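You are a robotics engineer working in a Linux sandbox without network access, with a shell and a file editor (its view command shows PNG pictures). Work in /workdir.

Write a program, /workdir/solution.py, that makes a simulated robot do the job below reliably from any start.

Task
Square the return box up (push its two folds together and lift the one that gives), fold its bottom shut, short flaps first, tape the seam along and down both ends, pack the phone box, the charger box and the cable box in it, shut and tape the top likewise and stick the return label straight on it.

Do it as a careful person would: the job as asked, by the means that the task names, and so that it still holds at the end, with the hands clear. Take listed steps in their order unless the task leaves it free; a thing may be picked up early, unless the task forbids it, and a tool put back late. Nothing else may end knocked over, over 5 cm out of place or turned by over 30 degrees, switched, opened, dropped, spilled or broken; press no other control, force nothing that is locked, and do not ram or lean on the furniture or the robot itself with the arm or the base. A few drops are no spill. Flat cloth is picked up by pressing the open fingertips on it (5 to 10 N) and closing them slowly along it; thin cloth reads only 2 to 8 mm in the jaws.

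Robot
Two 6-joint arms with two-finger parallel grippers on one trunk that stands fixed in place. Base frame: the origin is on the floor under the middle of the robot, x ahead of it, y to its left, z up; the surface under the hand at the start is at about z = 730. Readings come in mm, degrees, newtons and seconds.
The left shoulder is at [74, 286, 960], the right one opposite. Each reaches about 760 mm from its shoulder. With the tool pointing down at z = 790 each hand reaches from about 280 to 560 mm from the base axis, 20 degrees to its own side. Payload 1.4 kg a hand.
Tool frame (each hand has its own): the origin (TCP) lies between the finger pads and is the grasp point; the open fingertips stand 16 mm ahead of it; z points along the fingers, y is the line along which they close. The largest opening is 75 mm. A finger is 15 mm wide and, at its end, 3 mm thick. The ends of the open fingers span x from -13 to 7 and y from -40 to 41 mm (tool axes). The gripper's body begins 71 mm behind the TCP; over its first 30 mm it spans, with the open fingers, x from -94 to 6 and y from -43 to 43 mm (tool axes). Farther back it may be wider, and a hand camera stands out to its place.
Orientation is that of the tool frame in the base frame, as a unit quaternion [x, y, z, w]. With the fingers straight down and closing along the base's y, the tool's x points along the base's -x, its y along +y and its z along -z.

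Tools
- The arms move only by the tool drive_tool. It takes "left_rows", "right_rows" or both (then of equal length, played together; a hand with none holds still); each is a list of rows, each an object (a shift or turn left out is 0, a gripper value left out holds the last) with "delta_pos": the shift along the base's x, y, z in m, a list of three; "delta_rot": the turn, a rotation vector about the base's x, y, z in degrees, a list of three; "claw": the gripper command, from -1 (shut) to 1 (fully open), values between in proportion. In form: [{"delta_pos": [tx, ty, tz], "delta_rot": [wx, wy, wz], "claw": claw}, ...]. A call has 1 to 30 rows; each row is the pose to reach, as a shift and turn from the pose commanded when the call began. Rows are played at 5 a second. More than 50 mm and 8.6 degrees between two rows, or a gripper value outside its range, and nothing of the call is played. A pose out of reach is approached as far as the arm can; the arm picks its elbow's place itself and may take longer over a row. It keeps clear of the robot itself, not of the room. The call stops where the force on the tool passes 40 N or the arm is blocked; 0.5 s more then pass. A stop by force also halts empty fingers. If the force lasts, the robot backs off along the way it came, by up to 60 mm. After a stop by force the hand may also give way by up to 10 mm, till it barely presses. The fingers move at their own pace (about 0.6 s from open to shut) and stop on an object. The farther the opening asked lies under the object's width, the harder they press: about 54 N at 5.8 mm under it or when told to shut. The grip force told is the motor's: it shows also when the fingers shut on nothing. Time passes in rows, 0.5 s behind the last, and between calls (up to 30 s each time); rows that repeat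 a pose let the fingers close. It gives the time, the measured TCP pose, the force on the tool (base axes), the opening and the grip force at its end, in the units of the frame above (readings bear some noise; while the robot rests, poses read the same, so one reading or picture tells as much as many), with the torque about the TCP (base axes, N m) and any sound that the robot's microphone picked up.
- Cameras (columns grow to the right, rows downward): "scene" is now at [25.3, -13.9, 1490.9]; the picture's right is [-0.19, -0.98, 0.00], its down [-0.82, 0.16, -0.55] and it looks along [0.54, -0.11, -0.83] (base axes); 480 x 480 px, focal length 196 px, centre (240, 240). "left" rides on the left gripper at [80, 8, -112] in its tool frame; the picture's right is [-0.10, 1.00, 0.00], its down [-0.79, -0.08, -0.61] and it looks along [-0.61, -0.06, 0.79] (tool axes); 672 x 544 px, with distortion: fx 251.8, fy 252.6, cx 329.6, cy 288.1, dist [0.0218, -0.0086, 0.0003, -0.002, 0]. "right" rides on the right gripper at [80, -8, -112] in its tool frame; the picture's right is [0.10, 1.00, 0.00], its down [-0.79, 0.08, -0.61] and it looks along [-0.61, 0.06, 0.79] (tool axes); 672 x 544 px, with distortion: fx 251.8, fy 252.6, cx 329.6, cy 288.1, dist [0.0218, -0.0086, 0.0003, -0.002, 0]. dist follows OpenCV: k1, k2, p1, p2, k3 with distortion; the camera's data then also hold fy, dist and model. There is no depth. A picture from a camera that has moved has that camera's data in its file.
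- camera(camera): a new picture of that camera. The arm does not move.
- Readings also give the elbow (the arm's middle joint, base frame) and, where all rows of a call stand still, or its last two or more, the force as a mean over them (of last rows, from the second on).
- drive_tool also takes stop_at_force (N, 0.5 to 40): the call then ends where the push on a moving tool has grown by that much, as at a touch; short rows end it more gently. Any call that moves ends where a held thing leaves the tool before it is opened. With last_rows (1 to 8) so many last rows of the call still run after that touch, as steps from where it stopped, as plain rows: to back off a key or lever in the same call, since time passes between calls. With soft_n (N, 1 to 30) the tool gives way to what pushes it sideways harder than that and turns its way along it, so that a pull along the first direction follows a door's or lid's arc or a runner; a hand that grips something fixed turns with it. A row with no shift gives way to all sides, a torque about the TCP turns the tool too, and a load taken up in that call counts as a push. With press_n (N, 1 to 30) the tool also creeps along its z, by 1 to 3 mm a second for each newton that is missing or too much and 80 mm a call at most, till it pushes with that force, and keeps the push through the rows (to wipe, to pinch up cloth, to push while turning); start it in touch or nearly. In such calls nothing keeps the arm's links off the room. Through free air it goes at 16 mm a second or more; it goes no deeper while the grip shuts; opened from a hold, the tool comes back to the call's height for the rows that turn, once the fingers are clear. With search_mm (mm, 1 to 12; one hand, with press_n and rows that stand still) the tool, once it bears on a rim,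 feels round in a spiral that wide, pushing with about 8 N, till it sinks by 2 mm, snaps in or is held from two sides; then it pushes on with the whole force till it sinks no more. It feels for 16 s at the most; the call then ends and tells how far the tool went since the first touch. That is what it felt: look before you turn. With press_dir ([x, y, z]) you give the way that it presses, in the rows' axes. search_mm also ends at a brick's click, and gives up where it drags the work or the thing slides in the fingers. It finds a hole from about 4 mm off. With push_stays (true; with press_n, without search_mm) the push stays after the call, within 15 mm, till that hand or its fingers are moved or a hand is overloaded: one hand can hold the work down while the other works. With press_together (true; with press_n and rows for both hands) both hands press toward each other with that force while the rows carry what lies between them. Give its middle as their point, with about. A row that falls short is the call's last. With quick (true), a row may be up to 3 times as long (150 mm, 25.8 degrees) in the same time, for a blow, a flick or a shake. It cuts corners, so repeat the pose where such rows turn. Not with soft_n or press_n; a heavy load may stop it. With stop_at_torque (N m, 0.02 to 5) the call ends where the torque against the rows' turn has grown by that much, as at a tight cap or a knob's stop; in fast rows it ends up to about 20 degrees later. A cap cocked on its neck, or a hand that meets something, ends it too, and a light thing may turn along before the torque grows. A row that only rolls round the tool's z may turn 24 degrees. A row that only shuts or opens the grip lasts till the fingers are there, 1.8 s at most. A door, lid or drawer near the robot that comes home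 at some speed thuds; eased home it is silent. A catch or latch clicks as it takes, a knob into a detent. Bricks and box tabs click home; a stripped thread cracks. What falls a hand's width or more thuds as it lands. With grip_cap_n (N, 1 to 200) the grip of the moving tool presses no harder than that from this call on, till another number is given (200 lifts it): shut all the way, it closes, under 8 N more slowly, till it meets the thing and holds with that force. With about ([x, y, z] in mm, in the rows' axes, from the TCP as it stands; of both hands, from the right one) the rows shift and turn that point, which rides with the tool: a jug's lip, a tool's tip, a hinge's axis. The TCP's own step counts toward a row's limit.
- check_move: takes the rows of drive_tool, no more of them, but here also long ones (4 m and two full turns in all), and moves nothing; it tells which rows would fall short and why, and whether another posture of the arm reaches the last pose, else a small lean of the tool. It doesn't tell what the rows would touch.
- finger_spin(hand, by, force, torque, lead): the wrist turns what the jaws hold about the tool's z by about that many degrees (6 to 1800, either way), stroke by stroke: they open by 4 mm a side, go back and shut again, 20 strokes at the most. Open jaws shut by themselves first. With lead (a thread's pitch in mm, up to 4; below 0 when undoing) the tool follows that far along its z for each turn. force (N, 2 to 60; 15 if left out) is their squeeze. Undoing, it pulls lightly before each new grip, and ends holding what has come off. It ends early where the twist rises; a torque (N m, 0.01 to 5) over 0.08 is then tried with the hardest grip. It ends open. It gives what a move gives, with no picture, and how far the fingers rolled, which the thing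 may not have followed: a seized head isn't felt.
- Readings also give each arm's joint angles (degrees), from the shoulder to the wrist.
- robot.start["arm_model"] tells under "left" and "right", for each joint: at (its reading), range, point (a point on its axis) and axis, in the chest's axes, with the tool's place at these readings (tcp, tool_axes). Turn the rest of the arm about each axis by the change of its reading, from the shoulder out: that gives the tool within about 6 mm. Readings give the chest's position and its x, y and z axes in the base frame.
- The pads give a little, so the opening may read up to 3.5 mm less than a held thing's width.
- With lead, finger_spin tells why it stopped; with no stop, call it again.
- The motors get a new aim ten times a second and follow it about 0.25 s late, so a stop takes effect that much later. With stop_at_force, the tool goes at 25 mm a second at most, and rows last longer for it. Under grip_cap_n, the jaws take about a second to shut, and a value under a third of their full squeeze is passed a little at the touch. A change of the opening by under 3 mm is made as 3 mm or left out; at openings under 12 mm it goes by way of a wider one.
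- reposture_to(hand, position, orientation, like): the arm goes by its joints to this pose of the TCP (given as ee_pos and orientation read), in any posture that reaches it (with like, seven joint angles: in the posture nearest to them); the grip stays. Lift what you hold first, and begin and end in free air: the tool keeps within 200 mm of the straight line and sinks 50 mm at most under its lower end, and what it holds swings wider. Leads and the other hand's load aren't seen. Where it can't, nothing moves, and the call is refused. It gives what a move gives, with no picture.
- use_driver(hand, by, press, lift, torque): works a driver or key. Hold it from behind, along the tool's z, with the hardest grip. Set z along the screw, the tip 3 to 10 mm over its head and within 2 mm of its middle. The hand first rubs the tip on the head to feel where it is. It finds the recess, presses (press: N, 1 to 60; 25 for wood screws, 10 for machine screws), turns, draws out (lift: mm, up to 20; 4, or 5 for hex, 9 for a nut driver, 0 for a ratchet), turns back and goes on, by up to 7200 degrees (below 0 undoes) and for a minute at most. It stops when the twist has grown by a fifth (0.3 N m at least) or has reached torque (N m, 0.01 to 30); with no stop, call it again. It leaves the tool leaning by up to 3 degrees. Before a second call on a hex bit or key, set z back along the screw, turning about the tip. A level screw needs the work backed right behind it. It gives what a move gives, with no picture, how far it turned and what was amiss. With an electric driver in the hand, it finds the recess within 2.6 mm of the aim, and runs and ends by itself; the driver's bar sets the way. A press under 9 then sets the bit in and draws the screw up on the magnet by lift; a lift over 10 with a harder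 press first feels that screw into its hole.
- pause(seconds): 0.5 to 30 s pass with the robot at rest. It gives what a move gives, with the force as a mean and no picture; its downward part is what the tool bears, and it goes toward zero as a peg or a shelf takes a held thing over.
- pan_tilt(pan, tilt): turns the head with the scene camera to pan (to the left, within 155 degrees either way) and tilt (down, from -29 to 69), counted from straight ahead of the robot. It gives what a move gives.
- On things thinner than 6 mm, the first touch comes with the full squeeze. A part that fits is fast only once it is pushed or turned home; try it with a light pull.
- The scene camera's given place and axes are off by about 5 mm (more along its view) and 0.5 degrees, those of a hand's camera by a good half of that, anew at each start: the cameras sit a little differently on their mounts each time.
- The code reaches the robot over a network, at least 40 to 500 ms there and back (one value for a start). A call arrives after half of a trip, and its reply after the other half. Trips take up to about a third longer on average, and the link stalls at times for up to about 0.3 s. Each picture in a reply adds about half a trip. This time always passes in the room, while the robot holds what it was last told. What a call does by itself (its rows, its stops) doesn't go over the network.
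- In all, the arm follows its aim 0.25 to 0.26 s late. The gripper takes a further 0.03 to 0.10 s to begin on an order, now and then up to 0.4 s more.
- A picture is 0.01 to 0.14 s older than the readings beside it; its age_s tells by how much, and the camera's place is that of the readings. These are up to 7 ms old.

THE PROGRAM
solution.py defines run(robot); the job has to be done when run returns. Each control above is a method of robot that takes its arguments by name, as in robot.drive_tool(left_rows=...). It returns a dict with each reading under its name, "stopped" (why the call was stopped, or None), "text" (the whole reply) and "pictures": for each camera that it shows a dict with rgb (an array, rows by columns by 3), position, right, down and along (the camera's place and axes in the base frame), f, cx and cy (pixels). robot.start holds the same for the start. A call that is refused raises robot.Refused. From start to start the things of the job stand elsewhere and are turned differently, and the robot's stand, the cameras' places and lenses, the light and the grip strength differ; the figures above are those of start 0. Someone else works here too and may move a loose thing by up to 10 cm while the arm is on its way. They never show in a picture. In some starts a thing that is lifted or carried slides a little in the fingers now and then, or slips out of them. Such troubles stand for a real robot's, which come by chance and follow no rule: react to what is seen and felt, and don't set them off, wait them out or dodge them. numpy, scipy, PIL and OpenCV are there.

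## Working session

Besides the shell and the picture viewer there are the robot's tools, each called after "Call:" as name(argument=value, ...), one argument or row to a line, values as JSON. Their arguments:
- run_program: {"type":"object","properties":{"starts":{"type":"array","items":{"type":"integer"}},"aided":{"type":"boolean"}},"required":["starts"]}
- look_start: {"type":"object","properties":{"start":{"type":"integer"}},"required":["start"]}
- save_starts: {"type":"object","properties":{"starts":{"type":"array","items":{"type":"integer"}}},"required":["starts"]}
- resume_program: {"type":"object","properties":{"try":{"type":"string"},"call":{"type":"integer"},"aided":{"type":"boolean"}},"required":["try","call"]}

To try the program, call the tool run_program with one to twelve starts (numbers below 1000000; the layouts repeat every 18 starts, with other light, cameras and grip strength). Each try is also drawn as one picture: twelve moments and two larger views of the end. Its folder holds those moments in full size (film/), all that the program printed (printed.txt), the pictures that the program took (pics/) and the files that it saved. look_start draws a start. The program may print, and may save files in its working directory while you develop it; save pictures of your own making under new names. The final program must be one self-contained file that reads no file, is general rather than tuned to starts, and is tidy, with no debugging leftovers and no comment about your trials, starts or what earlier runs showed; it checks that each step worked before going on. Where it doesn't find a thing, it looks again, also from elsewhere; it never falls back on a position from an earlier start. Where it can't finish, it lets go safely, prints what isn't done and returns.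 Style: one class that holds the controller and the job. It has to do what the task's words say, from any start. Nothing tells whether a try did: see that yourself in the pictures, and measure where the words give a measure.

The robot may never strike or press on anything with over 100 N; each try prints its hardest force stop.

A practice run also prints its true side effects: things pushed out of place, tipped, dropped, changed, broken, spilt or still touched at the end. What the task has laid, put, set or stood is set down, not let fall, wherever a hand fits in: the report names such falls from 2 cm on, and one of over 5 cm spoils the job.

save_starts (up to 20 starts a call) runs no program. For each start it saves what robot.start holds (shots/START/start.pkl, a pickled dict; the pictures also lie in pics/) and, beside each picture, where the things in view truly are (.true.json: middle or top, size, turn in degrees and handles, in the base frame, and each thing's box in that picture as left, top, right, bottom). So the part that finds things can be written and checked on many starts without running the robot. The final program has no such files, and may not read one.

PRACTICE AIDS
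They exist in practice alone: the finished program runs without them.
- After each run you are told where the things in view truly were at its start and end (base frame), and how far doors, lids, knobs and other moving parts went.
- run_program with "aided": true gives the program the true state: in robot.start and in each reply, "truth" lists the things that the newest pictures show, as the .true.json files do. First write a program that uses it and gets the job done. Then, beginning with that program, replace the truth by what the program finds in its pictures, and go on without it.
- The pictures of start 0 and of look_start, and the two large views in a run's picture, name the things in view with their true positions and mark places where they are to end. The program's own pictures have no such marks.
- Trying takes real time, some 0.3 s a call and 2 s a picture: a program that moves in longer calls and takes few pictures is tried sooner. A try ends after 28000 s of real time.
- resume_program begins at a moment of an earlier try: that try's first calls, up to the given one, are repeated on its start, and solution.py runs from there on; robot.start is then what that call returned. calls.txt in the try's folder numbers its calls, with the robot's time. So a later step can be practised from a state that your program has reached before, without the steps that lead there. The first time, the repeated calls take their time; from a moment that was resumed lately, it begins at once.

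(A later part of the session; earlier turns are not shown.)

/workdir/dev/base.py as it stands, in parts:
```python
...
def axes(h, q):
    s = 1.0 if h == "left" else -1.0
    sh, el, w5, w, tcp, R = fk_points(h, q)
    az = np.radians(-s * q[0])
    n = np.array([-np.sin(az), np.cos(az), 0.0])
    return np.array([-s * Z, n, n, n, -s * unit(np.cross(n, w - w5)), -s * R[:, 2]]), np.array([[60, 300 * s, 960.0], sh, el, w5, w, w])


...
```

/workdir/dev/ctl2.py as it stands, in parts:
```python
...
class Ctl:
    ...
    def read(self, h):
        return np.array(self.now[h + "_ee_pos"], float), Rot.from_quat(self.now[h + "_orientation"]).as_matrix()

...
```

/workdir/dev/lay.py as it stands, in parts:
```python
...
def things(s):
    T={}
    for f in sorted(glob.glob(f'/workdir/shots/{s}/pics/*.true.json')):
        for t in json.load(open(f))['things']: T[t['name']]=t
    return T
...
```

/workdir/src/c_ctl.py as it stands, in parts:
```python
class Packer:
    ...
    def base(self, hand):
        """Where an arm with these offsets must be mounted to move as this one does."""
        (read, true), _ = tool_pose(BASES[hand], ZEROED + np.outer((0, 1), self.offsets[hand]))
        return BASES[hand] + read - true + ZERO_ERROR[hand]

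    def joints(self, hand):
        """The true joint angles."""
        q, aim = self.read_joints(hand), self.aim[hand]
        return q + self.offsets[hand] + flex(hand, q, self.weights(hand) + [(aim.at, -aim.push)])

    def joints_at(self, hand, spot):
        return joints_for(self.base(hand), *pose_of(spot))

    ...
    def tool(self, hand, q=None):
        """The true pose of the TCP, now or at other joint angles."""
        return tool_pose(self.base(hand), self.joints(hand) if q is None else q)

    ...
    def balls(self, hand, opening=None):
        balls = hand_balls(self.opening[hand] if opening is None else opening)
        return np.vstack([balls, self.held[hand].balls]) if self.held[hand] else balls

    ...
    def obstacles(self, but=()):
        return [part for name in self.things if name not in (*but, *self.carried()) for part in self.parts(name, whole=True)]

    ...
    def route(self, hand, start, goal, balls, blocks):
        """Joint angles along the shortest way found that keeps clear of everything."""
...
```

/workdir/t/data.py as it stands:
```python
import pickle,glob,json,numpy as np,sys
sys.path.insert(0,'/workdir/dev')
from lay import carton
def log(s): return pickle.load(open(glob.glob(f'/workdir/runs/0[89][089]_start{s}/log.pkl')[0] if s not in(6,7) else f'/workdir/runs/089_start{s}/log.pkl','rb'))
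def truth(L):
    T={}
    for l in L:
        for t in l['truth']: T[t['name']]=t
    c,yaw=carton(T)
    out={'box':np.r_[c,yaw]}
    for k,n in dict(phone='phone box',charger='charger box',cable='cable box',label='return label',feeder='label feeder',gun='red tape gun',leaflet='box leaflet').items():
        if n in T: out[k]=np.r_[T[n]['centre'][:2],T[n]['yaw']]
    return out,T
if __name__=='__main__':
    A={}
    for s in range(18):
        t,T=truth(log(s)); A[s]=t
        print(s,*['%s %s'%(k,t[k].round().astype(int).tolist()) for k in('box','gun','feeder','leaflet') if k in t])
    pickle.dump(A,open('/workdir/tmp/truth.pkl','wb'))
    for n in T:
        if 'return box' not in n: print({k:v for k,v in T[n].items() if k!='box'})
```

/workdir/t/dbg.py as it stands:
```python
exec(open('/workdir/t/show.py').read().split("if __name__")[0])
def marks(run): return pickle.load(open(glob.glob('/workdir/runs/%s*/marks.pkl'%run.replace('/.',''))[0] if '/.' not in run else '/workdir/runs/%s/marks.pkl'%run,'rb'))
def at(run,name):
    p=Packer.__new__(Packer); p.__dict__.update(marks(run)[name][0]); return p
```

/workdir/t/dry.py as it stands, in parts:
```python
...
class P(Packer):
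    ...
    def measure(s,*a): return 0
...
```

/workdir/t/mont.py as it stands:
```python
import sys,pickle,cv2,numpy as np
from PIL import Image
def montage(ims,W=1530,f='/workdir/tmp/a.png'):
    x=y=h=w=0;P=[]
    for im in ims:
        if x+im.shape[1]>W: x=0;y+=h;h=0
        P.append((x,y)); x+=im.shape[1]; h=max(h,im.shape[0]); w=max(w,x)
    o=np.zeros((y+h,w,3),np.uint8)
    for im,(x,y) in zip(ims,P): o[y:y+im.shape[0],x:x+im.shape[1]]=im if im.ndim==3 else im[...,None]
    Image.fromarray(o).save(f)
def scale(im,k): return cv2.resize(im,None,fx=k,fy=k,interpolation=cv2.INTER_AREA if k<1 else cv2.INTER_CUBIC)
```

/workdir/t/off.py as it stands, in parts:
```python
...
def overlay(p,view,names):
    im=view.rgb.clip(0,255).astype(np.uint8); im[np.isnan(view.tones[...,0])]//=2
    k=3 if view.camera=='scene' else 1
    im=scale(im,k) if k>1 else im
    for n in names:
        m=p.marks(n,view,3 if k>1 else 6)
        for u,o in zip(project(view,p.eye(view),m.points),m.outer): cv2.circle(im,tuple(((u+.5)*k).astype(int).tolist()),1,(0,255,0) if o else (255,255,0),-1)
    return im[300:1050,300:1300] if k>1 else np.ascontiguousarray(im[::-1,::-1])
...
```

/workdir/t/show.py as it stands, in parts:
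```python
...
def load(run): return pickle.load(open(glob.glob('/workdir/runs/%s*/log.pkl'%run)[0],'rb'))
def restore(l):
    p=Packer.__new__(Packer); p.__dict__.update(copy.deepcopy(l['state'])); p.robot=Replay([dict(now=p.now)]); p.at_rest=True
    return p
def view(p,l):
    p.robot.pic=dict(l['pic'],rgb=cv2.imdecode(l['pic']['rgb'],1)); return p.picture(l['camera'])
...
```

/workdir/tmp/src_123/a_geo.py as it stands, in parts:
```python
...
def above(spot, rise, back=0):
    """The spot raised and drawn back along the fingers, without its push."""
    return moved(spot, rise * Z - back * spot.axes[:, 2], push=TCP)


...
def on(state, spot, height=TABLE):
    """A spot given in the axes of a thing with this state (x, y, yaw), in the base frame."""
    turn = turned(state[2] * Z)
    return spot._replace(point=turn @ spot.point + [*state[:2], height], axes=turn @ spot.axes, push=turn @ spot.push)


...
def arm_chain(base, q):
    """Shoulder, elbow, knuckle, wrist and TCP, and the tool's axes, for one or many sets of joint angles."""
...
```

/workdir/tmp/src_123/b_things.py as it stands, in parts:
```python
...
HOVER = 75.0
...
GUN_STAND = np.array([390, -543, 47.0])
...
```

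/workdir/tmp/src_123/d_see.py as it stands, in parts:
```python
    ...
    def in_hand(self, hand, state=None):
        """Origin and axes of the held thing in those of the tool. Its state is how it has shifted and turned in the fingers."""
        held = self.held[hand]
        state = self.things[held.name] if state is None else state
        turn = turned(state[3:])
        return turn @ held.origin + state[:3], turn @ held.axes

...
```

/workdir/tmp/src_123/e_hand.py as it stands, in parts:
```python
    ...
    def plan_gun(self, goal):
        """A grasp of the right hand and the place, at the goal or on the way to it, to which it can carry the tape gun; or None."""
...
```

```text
TROUBLE 431 RuntimeError('the charger is not to be seen in the box') ['pack:1687']
   inbox charger [-0.550000011920929 0.4099999964237213] [9, 12, 23, 43] l[0 0 0] w75.0 r[0 -1 0] w69.9
   review 0.95 s 90 -1 0 -1 0; 0.93 s 90 -1 0 -1 0; l[-2 0 0] w75.0 r[-1 0 2] w69.9
@ cable0 449    inbox cable [0.3499999940395355 -0.6100000143051147] [3, 7, 13, 23] l[-1 2 -3] w54.1 r[0 0 1] w69.9
TROUBLE 470 RuntimeError('the cable is not to be seen in the box') ['pack:1687']
   inbox cable [0.3499999940395355 -0.6100000143051147] [1, 5, 7, 26] l[-1 0 0] w75.0 r[1 0 -2] w74.8
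   review cable 0.40 0 334 -31 -208; 0.75 0 357 -30 -207; 0.75 0 357 -30 -27; 0.66 1 352 -21 -211; 0.66 1 352 -21 -31; 0.51 2 351 -28 -225; 0.51 2 351 -28 -45; l[-1 1 -1] w75.0 r[0 1 -1] w74.8
   review 0.97 s 90 -1 0 -1 0; 0.93 s 90 -1 0 -1 0; l[-1 0 0] w75.0 r[0 0 2] w74.8
@ cable1 488 TROUBLE 488 RuntimeError('no hand can slide the cable') ['clear_table:1226', 'bring_near:1205', 'stroke:1098', 'plan_slide:1150']
   inbox cable [0.3499999940395355 -0.6100000143051147] [11, 20, 54, 82] l[0 0 -2] w75.0 r[-1 -1 1] w74.8
   review 0.99 s 90 -1 0 -1 0; 0.95 s 90 -1 0 -1 0; l[-2 -1 0] w75.0 r[0 0 1] w74.8
@ crease1 506 @ seal1 592 @ peel_label0 658 @ lay_label0 676 @ press_label0 690 @ put_gun_back0 706 The box is folded, packed, taped and labelled.
end 722 t1439 cpu 70 pics 159 16:47:06 17:21:05
```

```bash
cd /workdir; for s in 1012 1017; do echo == $s; head -c 2200 runs/124_start$s/printed.txt | cut -c1-330; done; echo; echo == 1014; head -c 1500 runs/124_start1014/printed.txt | cut -c1-330; echo; echo == 1013; head -c 1200 runs/124_start1013/printed.txt | cut -c1-300; cat t/q4.py; cat t/show.py
```

```text
== 1012
@ survey0 0 @ square_up0 53   ! 74 drive_tool [('stopped', 'stopped in row 7 (left hand): the held thing left the tool; the commanded pose is now the measured one')]
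TROUBLE 76 RuntimeError('stopped in row 7 (left hand): the held thing left the tool; the commanded pose is now the measured one') ['set_aside:1194', 'carry:1068', 'go:568', 'play:597']
   review charger 0.40 0 501 61 -91; 1.00 0 531 -19 -90; 1.00 0 531 -19 90; 0.96 1 526 -19 -89; 0.96 1 526 -19 91; 0.67 2 518 -14 -72; 0.67 2 518 -14 108; l[0 2 -3] w22.0 r[0 -1 1] w75.0
   review 0.96 l 2 0 0 0 0; 0.93 l 2 0 0 0 0; l[-1 1 1] w22.0 r[0 0 4] w75.0
@ square_up1 92 @ stand_up0 191 solution.py:1984: RuntimeWarning: Mean of empty slice
  return np.r_[np.nanmean([E(sides[0]) + u / 2, E(sides[2]) + w / 2], 0)[:2], bearing(u), wrap(bearing(w) - bearing(u)), [F(s) for s in sides]]
@ crease0 209 @ seal0 278   ! 284 drive_tool [('stopped', 'stopped in row 8 (right hand): the held thing left the tool; the commanded pose is now the measured one')]
TROUBLE 286 RuntimeError('stopped in row 8 (right hand): the held thing left the tool; the commanded pose is now the measured one') ['tape:1555', 'shift:615', 'go:568', 'play:597']
   review gun 0.40 0 393 -545 48; 0.71 0 419 -595 68; 0.32 0 401 -669 235; 0.51 1 420 -602 84; 0.49 1 457 -545 230; 0.49 2 403 -554 92; 0.53 2 415 -543 218; 0.47 3 412 -539 14; 0.46 3 412 -540 201; l[1 -2 -4] w51.5 r[0 0 -1] w22.0
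   review 0.96 s 90 84 83 30 43; 0.93 s 90 84 83 30 43; l[-1 1 0] w51.5 r[1 0 2] w22.0
@ seal1 302   ! 303 drive_tool [('stopped', 'stopped in row 20 (right hand): the arm was blocked; the commanded pose is now the measured one')]
TROUBLE 305 RuntimeError('stopped in row 20 (right hand): the arm was blocked; the commanded pose is now the measured one') ['take:1029', 'travel:686', 'go:568', 'play:597']
   review 0.95 s 90 85 83 30 44; 0.92 s 90 85 83 30 44; l[-1 1 0] w73.5 r[0 0 1] w75.0
@ seal2 321   ! 322 drive_tool [('stopped', 'stopped in row 20 (right hand): the arm was blocked; the commanded pose is now the measured one')]
TROUBLE 324 RuntimeError('stopped in row 20 (right hand): the arm was blocked; the commanded pose is now the measured one') ['take:1029', 'tr
== 1017
@ survey0 0 @ square_up0 53 @ stand_up0 171 solution.py:1984: RuntimeWarning: Mean of empty slice
  return np.r_[np.nanmean([E(sides[0]) + u / 2, E(sides[2]) + w / 2], 0)[:2], bearing(u), wrap(bearing(w) - bearing(u)), [F(s) for s in sides]]
@ crease0 189 @ seal0 258 TROUBLE 307 RuntimeError('the right hand cannot reach its aim') ['seal:1622', 'tape:1596', 'travel:675']
   review 0.96 s 91 92 92 89 89; 0.93 s 91 90 90 89 89; l[-1 1 1] w22.0 r[0 0 1] w59.7
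@ seal1 329 @ lay_down0 343 @ stand_up1 360 @ phone0 378   ! 384 drive_tool [('stopped', 'stopped in row 4 (left hand): the held thing left the tool; the commanded pose is now the measured one')]
TROUBLE 386 RuntimeError('stopped in row 4 (left hand): the held thing left the tool; the commanded pose is now the measured one') ['pack:1676', 'shift:615', 'go:568', 'play:597']
   review 0.92 s 90 -2 1 1 2; 0.87 s 90 -2 1 -2 2; l[-2 0 0] w22.0 r[1 1 2] w47.8
@ phone1 402    inbox phone [-0.019999999552965164 -0.009999999776482582] [64, 89, 96, 98] l[0 -1 -3] w65.8 r[1 1 1] w47.8
@ charger0 423    inbox charger [-0.4399999976158142 0.3499999940395355] [1, 2, 4, 14] l[-2 -1 -3] w58.3 r[1 0 1] w47.8
TROUBLE 444 RuntimeError('the charger is not to be seen in the box') ['pack:1687']
   inbox charger [-0.4399999976158142 0.3499999940395355] [0, 2, 6, 18] l[-1 0 1] w75.1 r[-1 -1 0] w69.9
   review 0.93 s 90 -3 -1 2 1; 0.89 s 90 -3 0 1 1; l[-1 -1 0] w75.1 r[-1 2 2] w69.9
@ charger1 462 TROUBLE 462 RuntimeError('no hand can slide the charger') ['clear_table:1226', 'bring_near:1205', 'stroke:1098', 'plan_slide:1150']
   inbox charger [-0.4399999976158142 0.3499999940395355] [0, 0, 3, 6] l[0 0 -2] w75.1 r[-1 0 0] w74.8
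   review 0.92 s 90 -3 0 1 1; 0.89 s 90 -3 0 1 1; l[-2 0 1] w75.1 r[0 2 3] w74.8
@ charger2 480 TROUBLE 496 RuntimeError('no hand can slide the charger') ['clear_table:1226', 'bring_near:1205', 'stroke:1098', 'plan_slide:1150']
   inbox charger [-0.4399999976158142 0.3499999940395355] [0, 0, 5, 7] l[1 0 -2] w51.6 r[-1 -1 0] w74.8
   review 0.91 s 90 -3 0 0 1; 0.88 s 90 -3 0 0 1; l[-1 0 1] w51.6 r[0 2 2] w74.8
@ charger3 514 TROUBLE 514 RuntimeError('no hand can slide the charger') ['clear_table:1226', 'bring_nea

== 1014
@ survey0 0 @ square_up0 53 @ stand_up0 180 solution.py:1984: RuntimeWarning: Mean of empty slice
  return np.r_[np.nanmean([E(sides[0]) + u / 2, E(sides[2]) + w / 2], 0)[:2], bearing(u), wrap(bearing(w) - bearing(u)), [F(s) for s in sides]]
@ crease0 198 @ seal0 267 @ lay_down0 332 @ stand_up1 349 @ phone0 367    inbox phone [0.03999999910593033 -0.019999999552965164] [98, 119, 121, 121] l[0 -1 -4] w65.9 r[0 0 1] w25.8
@ charger0 388    inbox charger [-0.5 0.4000000059604645] [5, 9, 22, 35] l[-2 -2 -4] w58.1 r[0 0 1] w25.8
@ cable0 409    inbox cable [0.4000000059604645 -0.6100000143051147] [2, 6, 14, 35] l[-1 1 -4] w54.1 r[0 1 1] w25.8
TROUBLE 430 RuntimeError('the cable is not to be seen in the box') ['pack:1687']
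   inbox cable [0.4000000059604645 -0.6100000143051147] [4, 13, 24, 45] l[0 0 0] w75.0 r[-2 -1 0] w47.8
   review 0.94 s 90 -2 -1 -1 -1; 0.91 s 90 -2 -1 -1 -1; l[-1 0 0] w75.0 r[-1 1 1] w47.8
@ crease1 448 @ seal1 534 TROUBLE 540 RuntimeError('no free way for the right hand') ['seal:1622', 'tape:1557', 'travel:678', 'route:670']
   review 0.96 s 90 83 84 40 42; 0.93 s 90 83 84 40 42; l[-1 1 1] w51.5 r[0 1 2] w59.8
@ seal2 562 TROUBLE 568 RuntimeError('no free way for the right hand') ['seal:1622', 'tape:1557', 'travel:678', 'route:670']
   review 0.96 s 90 83 83 40 42; 0.93 s 90 84 83 40 42; l[-1 0 2] w73.6 r[0 0 2] w59.8
@ seal3 590 TROUBLE 596 RuntimeError('no free way for the right hand') ['seal:1622', 'tape:1557', 'travel:678', 'route:670']
   review 0.96 s 9

== 1013
@ survey0 0 @ square_up0 53 @ stand_up0 196 solution.py:1984: RuntimeWarning: Mean of empty slice
  return np.r_[np.nanmean([E(sides[0]) + u / 2, E(sides[2]) + w / 2], 0)[:2], bearing(u), wrap(bearing(w) - bearing(u)), [F(s) for s in sides]]
@ crease0 214 @ seal0 283 @ lay_down0 348 @ stand_up1 365 @ phone0 383    inbox phone [0.03999999910593033 -0.07999999821186066] [2, 5, 43, 117] l[-2 0 -4] w66.0 r[-1 1 0] w25.8
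@ charger0 404    inbox charger [-0.6000000238418579 0.3700000047683716] [4, 5, 6, 16] l[-1 2 -6] w58.2 r[-1 1 0] w25.8
TROUBLE 425 RuntimeError('the charger is not to be seen in the box') ['pack:1687']
   inbox charger [-0.6000000238418579 0.3700000047683716] [2, 6, 9, 17] l[-1 0 0] w75.0 r[1 0 0] w47.8
   review charger 0.40 0 362 23 -208; 0.80 0 386 27 -208; 0.80 0 386 27 -28; 0.56 1 383 32 -208; 0.56 1 383 32 -28; 0.51 2 380 27 -209; 0.51 2 380 27 -29; l[0 0 -2] w75.0 r[1 -1 -2] w47.8
   review 0.96 s 90 -3 0 -1 -1; 0.92 s 90 -3 0 -1 -1; l[-1 -1 1] w75.0 r[1 2 2] w47.8
@ charger1 443 TROUBLE 443 RuntimeError('no hand can slide the charger') ['clear_table:1226', 'bring_near:1205', 'stroke:1098', 'plan_slide:1150']
   inbox charger [-0.6000000238418579 0.3700000047683
exec(open('/workdir/t/q1.py').read().split('if 1:')[0])
L=load(sys.argv[1]); ims=[]
for i in eval(sys.argv[2]):
    p=fix(restore(L[i])); v=view(p,L[i]); im=np.clip(v.rgb*1.5,0,255).astype(np.uint8)
    if v.camera=='scene': im=cv2.resize(im[100:340,240:480],(480,480),interpolation=cv2.INTER_CUBIC)
    else: im=cv2.resize(im,(593,480))
    cv2.putText(im,str(i),(5,25),0,.8,(255,255,0),2); ims.append(cv2.copyMakeBorder(im,0,0,0,593-im.shape[1],0))
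montage([scale(i,.7) for i in ims])
# show.py run first[,last] [scale]: overlays of logged looks
exec(open('/workdir/t/off.py').read())
import types
sys.modules["devspot"] = types.ModuleType("devspot"); sys.modules["devspot"].Spot = Spot
def load(run): return pickle.load(open(glob.glob('/workdir/runs/%s*/log.pkl'%run)[0],'rb'))
def restore(l):
    p=Packer.__new__(Packer); p.__dict__.update(copy.deepcopy(l['state'])); p.robot=Replay([dict(now=p.now)]); p.at_rest=True
    return p
def view(p,l):
    p.robot.pic=dict(l['pic'],rgb=cv2.imdecode(l['pic']['rgb'],1)); return p.picture(l['camera'])
import copy
if __name__=='__main__':
    L=load(sys.argv[1]); ims=[]; k=float(sys.argv[3]) if len(sys.argv)>3 else .75
    for i in eval(sys.argv[2]):
        l=L[i]; p=restore(l); v=view(p,l)
        if 'found' in l: p.things[l['name']]=l['found']
        im=overlay(p,v,[l.get('name','box')] if len(sys.argv)<5 else sys.argv[4].split())
        if l['camera']=='scene': im=np.ascontiguousarray(im[100:644,200:872])
        cv2.putText(im,str(i),(5,25),0,.8,(255,255,0),2); ims.append(scale(im,k))
    montage(ims)
```

```bash
cd /workdir/t; cat > q5.py <<'EOF'
exec(open('/workdir/t/dbg.py').read())
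for run in sys.argv[1:]:
    L=load(run)
    print(run,[(i,l['n'],l['camera'][0],l.get('name','')[:2]) for i,l in enumerate(L) if eval(os.environ.get('W','1'))])
EOF
sed -i '1a import os' q5.py; W="380<l['n']<450" python3 q5.py 124_start1017 124_start1013; cat q1.py | head -30; cat off.py | head -60
```

```text
124_start1017 [(82, 381, 'l', 'ph'), (83, 396, 's', ''), (84, 400, 's', ''), (85, 401, 'l', ''), (86, 402, 'r', ''), (87, 405, 'l', 'ph'), (88, 410, 'l', ''), (89, 413, 's', 'bo'), (90, 414, 'l', 'bo'), (91, 415, 'r', 'bo'), (92, 423, 'l', ''), (93, 426, 'l', 'ch'), (94, 431, 'l', ''), (95, 434, 's', 'bo'), (96, 435, 'l', 'bo'), (97, 436, 'r', 'bo'), (98, 444, 'l', '')]
124_start1013 [(75, 381, 's', 'bo'), (76, 382, 'l', 'bo'), (77, 383, 'r', 'bo'), (78, 386, 'l', 'ph'), (79, 391, 'l', ''), (80, 394, 's', 'bo'), (81, 395, 'l', 'bo'), (82, 396, 'r', 'bo'), (83, 404, 'l', ''), (84, 407, 'l', 'ch'), (85, 412, 'l', ''), (86, 415, 's', 'bo'), (87, 416, 'l', 'bo'), (88, 417, 'r', 'bo'), (89, 425, 'l', ''), (90, 433, 'l', ''), (91, 437, 's', ''), (92, 441, 's', ''), (93, 442, 'l', ''), (94, 443, 'r', '')]
exec(open('/workdir/t/dbg.py').read())
def fix(p):
    p.__dict__.setdefault('lie',Counter()); p.__dict__.setdefault('lagged',Counter()); return p
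def relook(run,idx,name,start=None):
    L=load(run); p=fix(restore(L[idx[0]])); V=[]
    for i in idx: p.now=L[i]['state']['now']; V.append(view(p,L[i]))
    it=iter(V); p.picture=lambda c: next(it)
    m=p.measure; out=[]
    def meas(*a):
        s=m(*a); out.append('%d:%.2f'%(p.lie[name],s)); return s
    p.measure=meas; t=time.time()
    if start is not None: p.things[name]=np.array(start,float)
    try: p.look(name,[0]*len(idx))
    except RuntimeError as e: out.append('FAIL')
    print(run,idx,name,out,p.lie[name],p.things[name].round(),'truth',np.round(L[idx[0]].get('truth',[0])),'%.1fs'%(time.time()-t)); return p,V
def rediscover(run,i,name):
    L=load(run); p=fix(restore(L[i])); v=view(p,L[i]); del p.things[name]; out=[]
    for p.lie[name] in LIES[name]:
        s,f=p.find(name,v)
        if p.discover(name,v): out.append((p.lie[name],round(f,2),round(p.measure(name,[v],10,8),2),p.things[name].round().tolist()))
        else: out.append((p.lie[name],round(f,2)))
    print(run,i,name,out)
if 1:
    ims=[]
    for a in (('113_start118',[94],'phone'),('113_start113',[81],'charger'),('113_start113',[82],'charger'),('113_start113',[76],'charger'),('113_start117',[18],'charger'),('113_start120',[61,62],'gun'),('113_start120',[62],'gun')):
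        p,V=relook(*a); ims+=[scale(overlay(p,V[-1],[a[2]]),.7)]
    rediscover('113_start118',90,'phone'); rediscover('113_start113',77,'charger'); rediscover('113_start120',57,'gun'); rediscover('113_start113',77,'gun'); rediscover('113_start113',77,'cable'); rediscover('113_start120',57,'phone'); rediscover('113_start120',57,'charger')
    montage(ims)
import glob,time,pickle,sys
from data import log,truth
from mont import *
exec(''.join(open(f).read() for f in sorted(glob.glob('/workdir/src/[a-z]_*.py')) if 't_kin' not in f))
Packer.note=lambda *a: None
np.set_printoptions(suppress=True,linewidth=200,precision=2)
TRUE=pickle.load(open('/workdir/tmp/truth.pkl','rb'))
class Replay:
    def __init__(s,L): s.start=L[0]['now']
    def camera(s,camera): return dict(pictures={camera:s.pic})
def views_of(p,L,idx):
    out=[]
    for i in idx:
        p.now=L[i]['now']; p.robot.pic=L[i]['pic']; out.append(p.picture(L[i]['camera']))
    return out
def overlay(p,view,names):
    im=view.rgb.clip(0,255).astype(np.uint8); im[np.isnan(view.tones[...,0])]//=2
    k=3 if view.camera=='scene' else 1
    im=scale(im,k) if k>1 else im
    for n in names:
        m=p.marks(n,view,3 if k>1 else 6)
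        for u,o in zip(project(view,p.eye(view),m.points),m.outer): cv2.circle(im,tuple(((u+.5)*k).astype(int).tolist()),1,(0,255,0) if o else (255,255,0),-1)
    return im[300:1050,300:1300] if k>1 else np.ascontiguousarray(im[::-1,::-1])
def put(p,t):
    for n in ('phone','charger','cable','label','gun','leaflet'):
        if n in t: p.things[n]=t[n].astype(float).copy()
    p.things['box']=np.r_[t['box'],2,0,0,0,0.]
```

```bash
cd /workdir/t; cat > q4.py <<'EOF'
exec(open('/workdir/t/dbg.py').read())
ims=[]
for run,idx in zip(sys.argv[1::2],sys.argv[2::2]):
  L=load(run)
  for i in eval(idx):
    p=restore(L[i]); v=view(p,L[i]); im=np.clip(v.rgb*1.3,0,255).astype(np.uint8)
    if v.camera=='scene': im=cv2.resize(im[100:380,130:480],(593,480),interpolation=cv2.INTER_CUBIC)
    else: im=cv2.resize(im,(593,480))
    cv2.putText(im,str(i),(5,25),0,.8,(255,255,0),2); ims.append(im)
montage([scale(i,.7) for i in ims])
EOF
python3 q4.py 124_start1017 '(82,83,87,88,92,94,98)' 124_start1013 '(83,89)'
```

```text
(no output)
```

View /workdir/tmp/a.png

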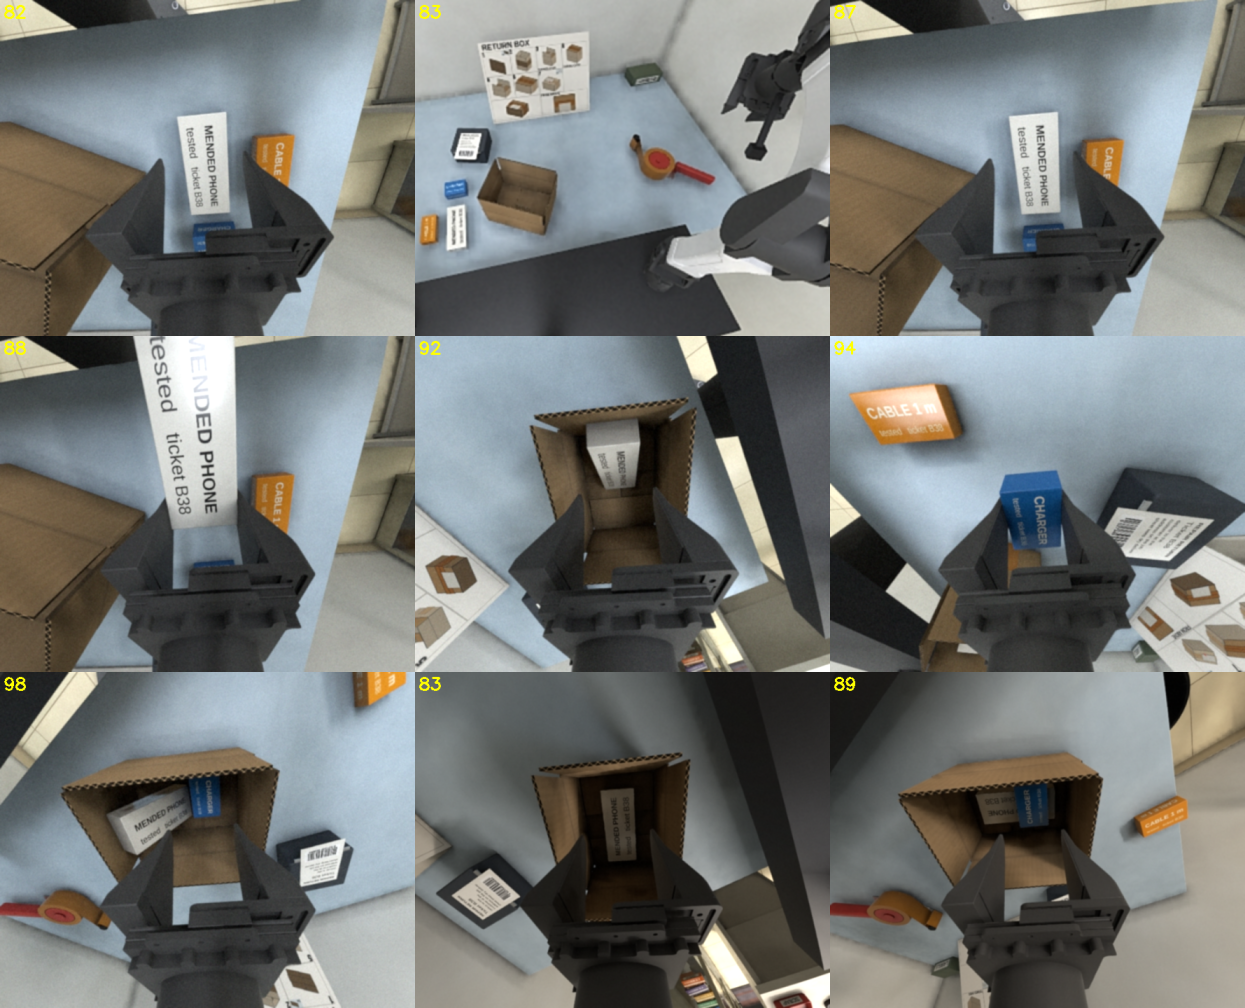

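```bash
cd /workdir/t; cat > q6.py <<'EOF'
exec(open('/workdir/t/dbg.py').read())
ims=[]
for s in eval(sys.argv[1]):
    try: L=load('124_start%d'%s)
    except Exception: continue
    for i,l in enumerate(L):
        h=l['state']['held']['left']
        if h and l['camera']=='left':
            p=restore(l); v=view(p,l); t=time.time()
            sh=p.measure(h.name,[v],24,12); a=p.things[h.name].copy()
            o,ax=p.in_hand('left'); pos,axes=p.tool('left')
            p.things[h.name]=np.zeros(6); sh2=p.measure(h.name,[v],130,90); b=p.things[h.name]
            print(s,i,l['n'],h.name,'%.2f'%sh,a.round(1),'| %.2f'%sh2,b.round(1),'%.1fs'%(time.time()-t))
            if (s,i) in ((1017,88),(1017,90),(1013,79),(1013,81),(1013,85),(1008,97)): p.things[h.name]=a if sh>sh2 else b; ims.append(scale(overlay(p,v,[h.name]),.6))
montage(ims)
EOF
python3 q6.py '(1017,1013,1008,1009,1015)'
```

```text
1017 88 410 phone 0.64 [-2.7 -0.1  0.8  0.1  2.2 -0.2] | 0.35 [ 7.4  4.8 27.9 -1.2 61.8 -2.6] 0.1s
1017 90 414 phone 0.56 [-2.9  0.2 -0.   0.1  2.9 -0. ] | 0.42 [  3.7  -3.5 -21.2   0.7  11.4  -1.4] 0.1s
1017 94 431 charger 1.00 [-0.8  0.   1.5  0.1 -0.1 -0.1] | 1.00 [-1.9  0.2  4.1  0.9 -1.3  0.2] 0.1s
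1017 96 435 charger 1.00 [-1.3 -0.3  1.3  0.   0.5  0. ] | 0.92 [-1.  -0.8  8.9 -0.7 -8.4  0. ] 0.1s
1013 79 391 phone 1.00 [ 0.3  0.1  1.8  0.1  2.4 -0.1] | 0.36 [-4.1  0.   7.2  1.  56.9 -0.4] 0.1s
1013 81 395 phone 0.55 [0.2 0.2 2.1 0.  2.5 0. ] | 0.43 [-18.5   0.   -6.4   0.4   1.2  -0.6] 0.1s
1013 85 412 charger 1.00 [-0.6  0.1  1.8  0.   0.2 -0.1] | 0.56 [-36.3   7.7  21.3  -0.3  11.6   0.3] 0.1s
1013 87 416 charger 1.00 [-1.1  0.2  0.9 -0.1  0.8 -0. ] | 0.84 [-9.5  0.6  5.5  0.4 22.7 -0.1] 0.1s
1008 75 377 phone 1.00 [-0.4  0.3  0.9 -0.   0.3  0.1] | 0.31 [ 27.9  -1.6 -28.1  -3.5  79.4   1.1] 0.1s
1008 77 381 phone 0.81 [-1.4  0.5 -0.3 -0.   1.6  0.1] | 0.74 [ 18.8  -4.  -19.4   0.6   8.5   2. ] 0.1s
1008 81 398 charger 1.00 [-3.2  0.1  0.6  0.  -0.4 -0. ] | 1.00 [-4.6  0.2  2.9  0.2 -1.1  0. ] 0.1s
1008 83 402 charger 1.00 [-3.1  0.2  0.2 -0.1  0.3 -0. ] | 0.00 [-19.1   0.   -6.6   0.1  -1.2  -0.1] 0.1s
1008 87 419 cable 1.00 [-0.8  0.2  1.  -0.1 -0.   0.1] | 1.00 [-1.7  0.4  2.8 -0.2 -0.6  0.1] 0.1s
1008 89 423 cable 0.94 [-0.8  0.3  0.6 -0.1  0.7  0.1] | 0.94 [-1.3  0.8  1.3 -0.3  0.6  0.1] 0.1s
1009 69 349 phone 1.00 [-0.4 -0.1  0.9  0.   1.1  0. ] | 0.34 [-10.5   1.2  12.    2.7  46.3  -3.1] 0.1s
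1009 71 353 phone 0.49 [ 0.5  0.2  1.  -0.   1.4  0.1] | 0.35 [-27.8  -0.  -10.1  -0.6   3.9   1. ] 0.1s
1009 75 370 charger 1.00 [-1.2 -0.3  0.9  0.1 -0.2 -0. ] | 1.00 [-2.3 -1.2  3.7 -0.5 -1.7 -0.3] 0.1s
1009 77 374 charger 1.00 [-1.3 -0.1  0.6 -0.1  0.5  0. ] | 0.81 [ 33.9  -6.1 -11.   -0.6 -25.4   0.4] 0.1s
1009 86 409 cable 1.00 [-2.  -0.2  1.1 -0.1  0.2  0.1] | 1.00 [-4.1 -1.   4.7 -0.3 -1.   0.1] 0.1s
1009 88 413 cable 1.00 [-2.5 -0.   0.5 -0.1  0.7  0.1] | 0.42 [21.3 -2.8 16.5  1.1 20.  -0.6] 0.1s
1015 84 429 phone 0.97 [-1.  -0.1  0.8  0.1  2.5 -0.2] | 0.18 [-30.8  -7.    1.5  -0.1   4.8   2.6] 0.1s
1015 86 433 phone 0.75 [-0.4  0.2  1.6  0.1  2.3 -0.2] | 0.36 [  9.   -7.3 -13.9  -0.8  18.3   6.2] 0.1s
1015 90 450 charger 1.00 [-0.4  0.   1.4  0.  -0.1 -0.1] | 1.00 [-1.3  0.   3.5  0.2 -1.1 -0.1] 0.1s
1015 92 454 charger 1.00 [ 0.  -0.   0.8  0.   0.7 -0. ] | 0.26 [  5.3   2.4 -14.1  -0.1  -1.6  -0. ] 0.1s
1015 96 471 cable 1.00 [-0.1 -0.1  1.6  0.  -0.5 -0.1] | 1.00 [-1.4 -0.6  4.1 -0.  -1.2 -0.2] 0.1s
1015 98 475 cable 0.97 [ 0.4 -0.2  0.8  0.1 -0.1 -0.1] | 0.56 [19.7 -2.3 21.1 -3.3 24.4  0.4] 0.1s
```

View /workdir/tmp/a.png

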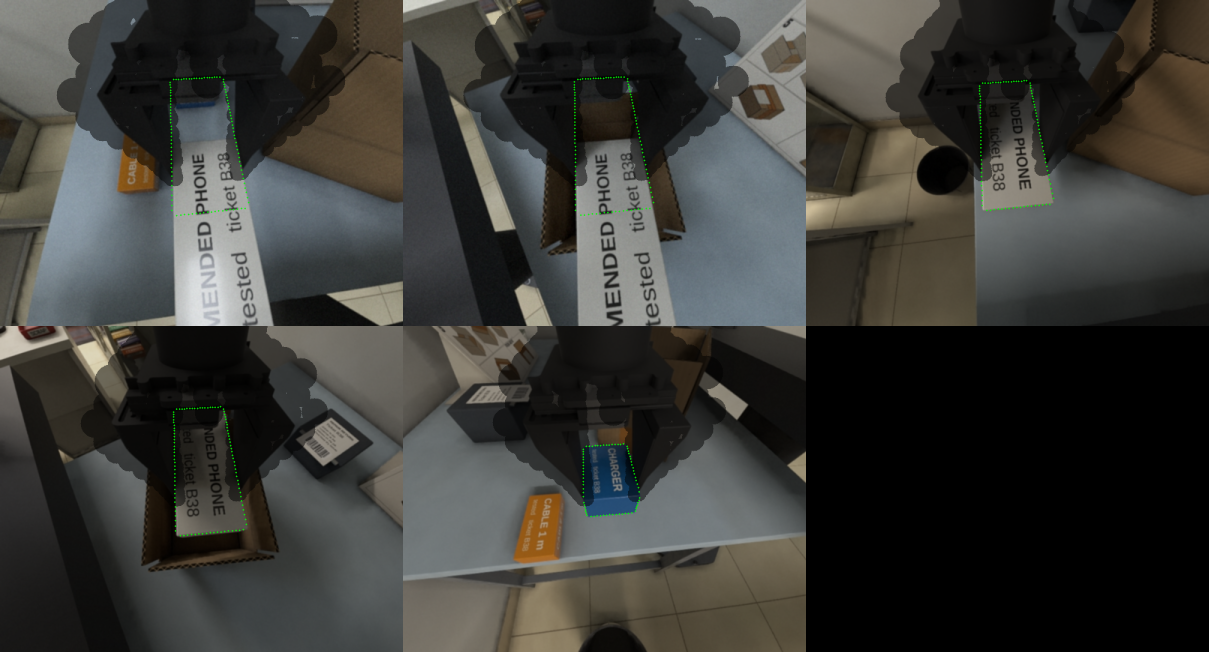

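```bash
cd /workdir/t; cat > q7.py <<'EOF'
exec(open('/workdir/t/dbg.py').read())
p=at('124_start1012/.','seal1')
print({k:v.round() for k,v in p.things.items()}, p.offsets)
g,end=p.plan_gun(GUN_STAND); print(g.point,g.axes.round(2),end)
spot=above(on(p.things['gun'],g),HOVER); q=p.joints_at('right',spot); print(q.round(), p.joints('right').round()); print(arm_chain(p.base('right'),q)[0].round())
way=p.route('right',p.joints_at('right',p.aim['right']),q,p.balls('right',75),p.obstacles()); print(way.round())
for qq in np.linspace(way[-2],way[-1],6): print(arm_chain(p.base('right'),qq)[0][1:].round().tolist())
print(p.table)
L=load('124_start1014')
print([(i,l['n'],l['camera'][0]) for i,l in enumerate(L) if 530<l['n']<565])
p=at('124_start1014/.','seal1'); print({k:v.round() for k,v in p.things.items()})
EOF
python3 q7.py; grep -n "blocked" ../runs/124_start1012/calls.txt | head -3 | cut -c1-900; sed -n '303,304p' ../runs/124_start1012/calls.txt | cut -c1-600; ls ../runs/124_start1012 ../runs/124_start1012/film
```

```text
{'leaflet': array([ 774., -136.,  -85.]), 'box': array([ 427., -149.,  -50.,   90.,   84.,   83.,   30.,   43.]), 'label': array([633., 188., -57.]), 'cable': array([484., 296.,   1.]), 'phone': array([333., 237.,  -0.]), 'charger': array([469., 206.,  90.]), 'gun': array([ 419., -595.,   68.])} {'left': array([-0.08,  0.2 , -0.51,  1.07,  0.43,  1.71]), 'right': array([-0.26,  0.28, -0.46,  1.8 ,  0.03,  2.15])}
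[-48. -17.  25.] [[ 1.  0.  0.]
 [ 0. -1.  0.]
 [ 0.  0. -1.]] [ 390. -543.   47.]
[-49.  64.  42.  74.  90.  63.] [-41.  13.  88.  71.  56. -51.]
[[  80. -317.  962.]
 [ 235. -496. 1078.]
 [ 400. -687. 1070.]
 [ 400. -687.  996.]
 [ 417. -646.  830.]]
[[-41.  13.  88.  71.  56. -51.]
 [-49.  64.  42.  74.  90.  63.]]
[[127.0, -354.0, 1219.0], [317.0, -519.0, 1232.0], [325.0, -526.0, 1158.0], [363.0, -473.0, 999.0]]
[[158.0, -386.0, 1205.0], [344.0, -556.0, 1213.0], [350.0, -562.0, 1139.0], [373.0, -505.0, 979.0]]
[[185.0, -417.0, 1183.0], [366.0, -593.0, 1187.0], [370.0, -597.0, 1113.0], [386.0, -537.0, 953.0]]
[[208.0, -447.0, 1154.0], [383.0, -628.0, 1154.0], [386.0, -631.0, 1080.0], [400.0, -571.0, 919.0]]
[[224.0, -473.0, 1118.0], [395.0, -659.0, 1114.0], [396.0, -661.0, 1040.0], [412.0, -607.0, 878.0]]
[[235.0, -496.0, 1078.0], [400.0, -687.0, 1070.0], [400.0, -687.0, 996.0], [417.0, -646.0, 830.0]]
(array([ 579.65, -143.71,  730.  ]), array([[ 1.  , -0.01,  0.  ],
       [ 0.01,  1.  ,  0.  ],
       [ 0.  ,  0.  ,  1.  ]]), array([360.24, 600.01,   0.  ]))
[(110, 532, 's'), (111, 533, 'l'), (112, 534, 'r'), (113, 537, 'r'), (114, 556, 's'), (115, 560, 's'), (116, 561, 'l'), (117, 562, 'r')]
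{'leaflet': array([ 629., -271.,  -91.]), 'box': array([ 433., -148.,  -48.,   90.,   83.,   85.,   40.,   41.]), 'gun': array([ 394., -543.,   47.]), 'label': array([661.,  29., -90.])}
303 670.4 s drive_tool
304 671.4 s reposture_to
../runs/124_start1012:
calls.txt
film
film.png
full.txt
log.pkl
marks.pkl
pics
printed.txt
solution.py

../runs/124_start1012/film:
00_0s.png
01_47s.png
02_125s.png
03_185s.png
04_287s.png
05_394s.png
06_527s.png
07_605s.png
08_660s.png
09_739s.png
10_841s.png
11_901s.png
```

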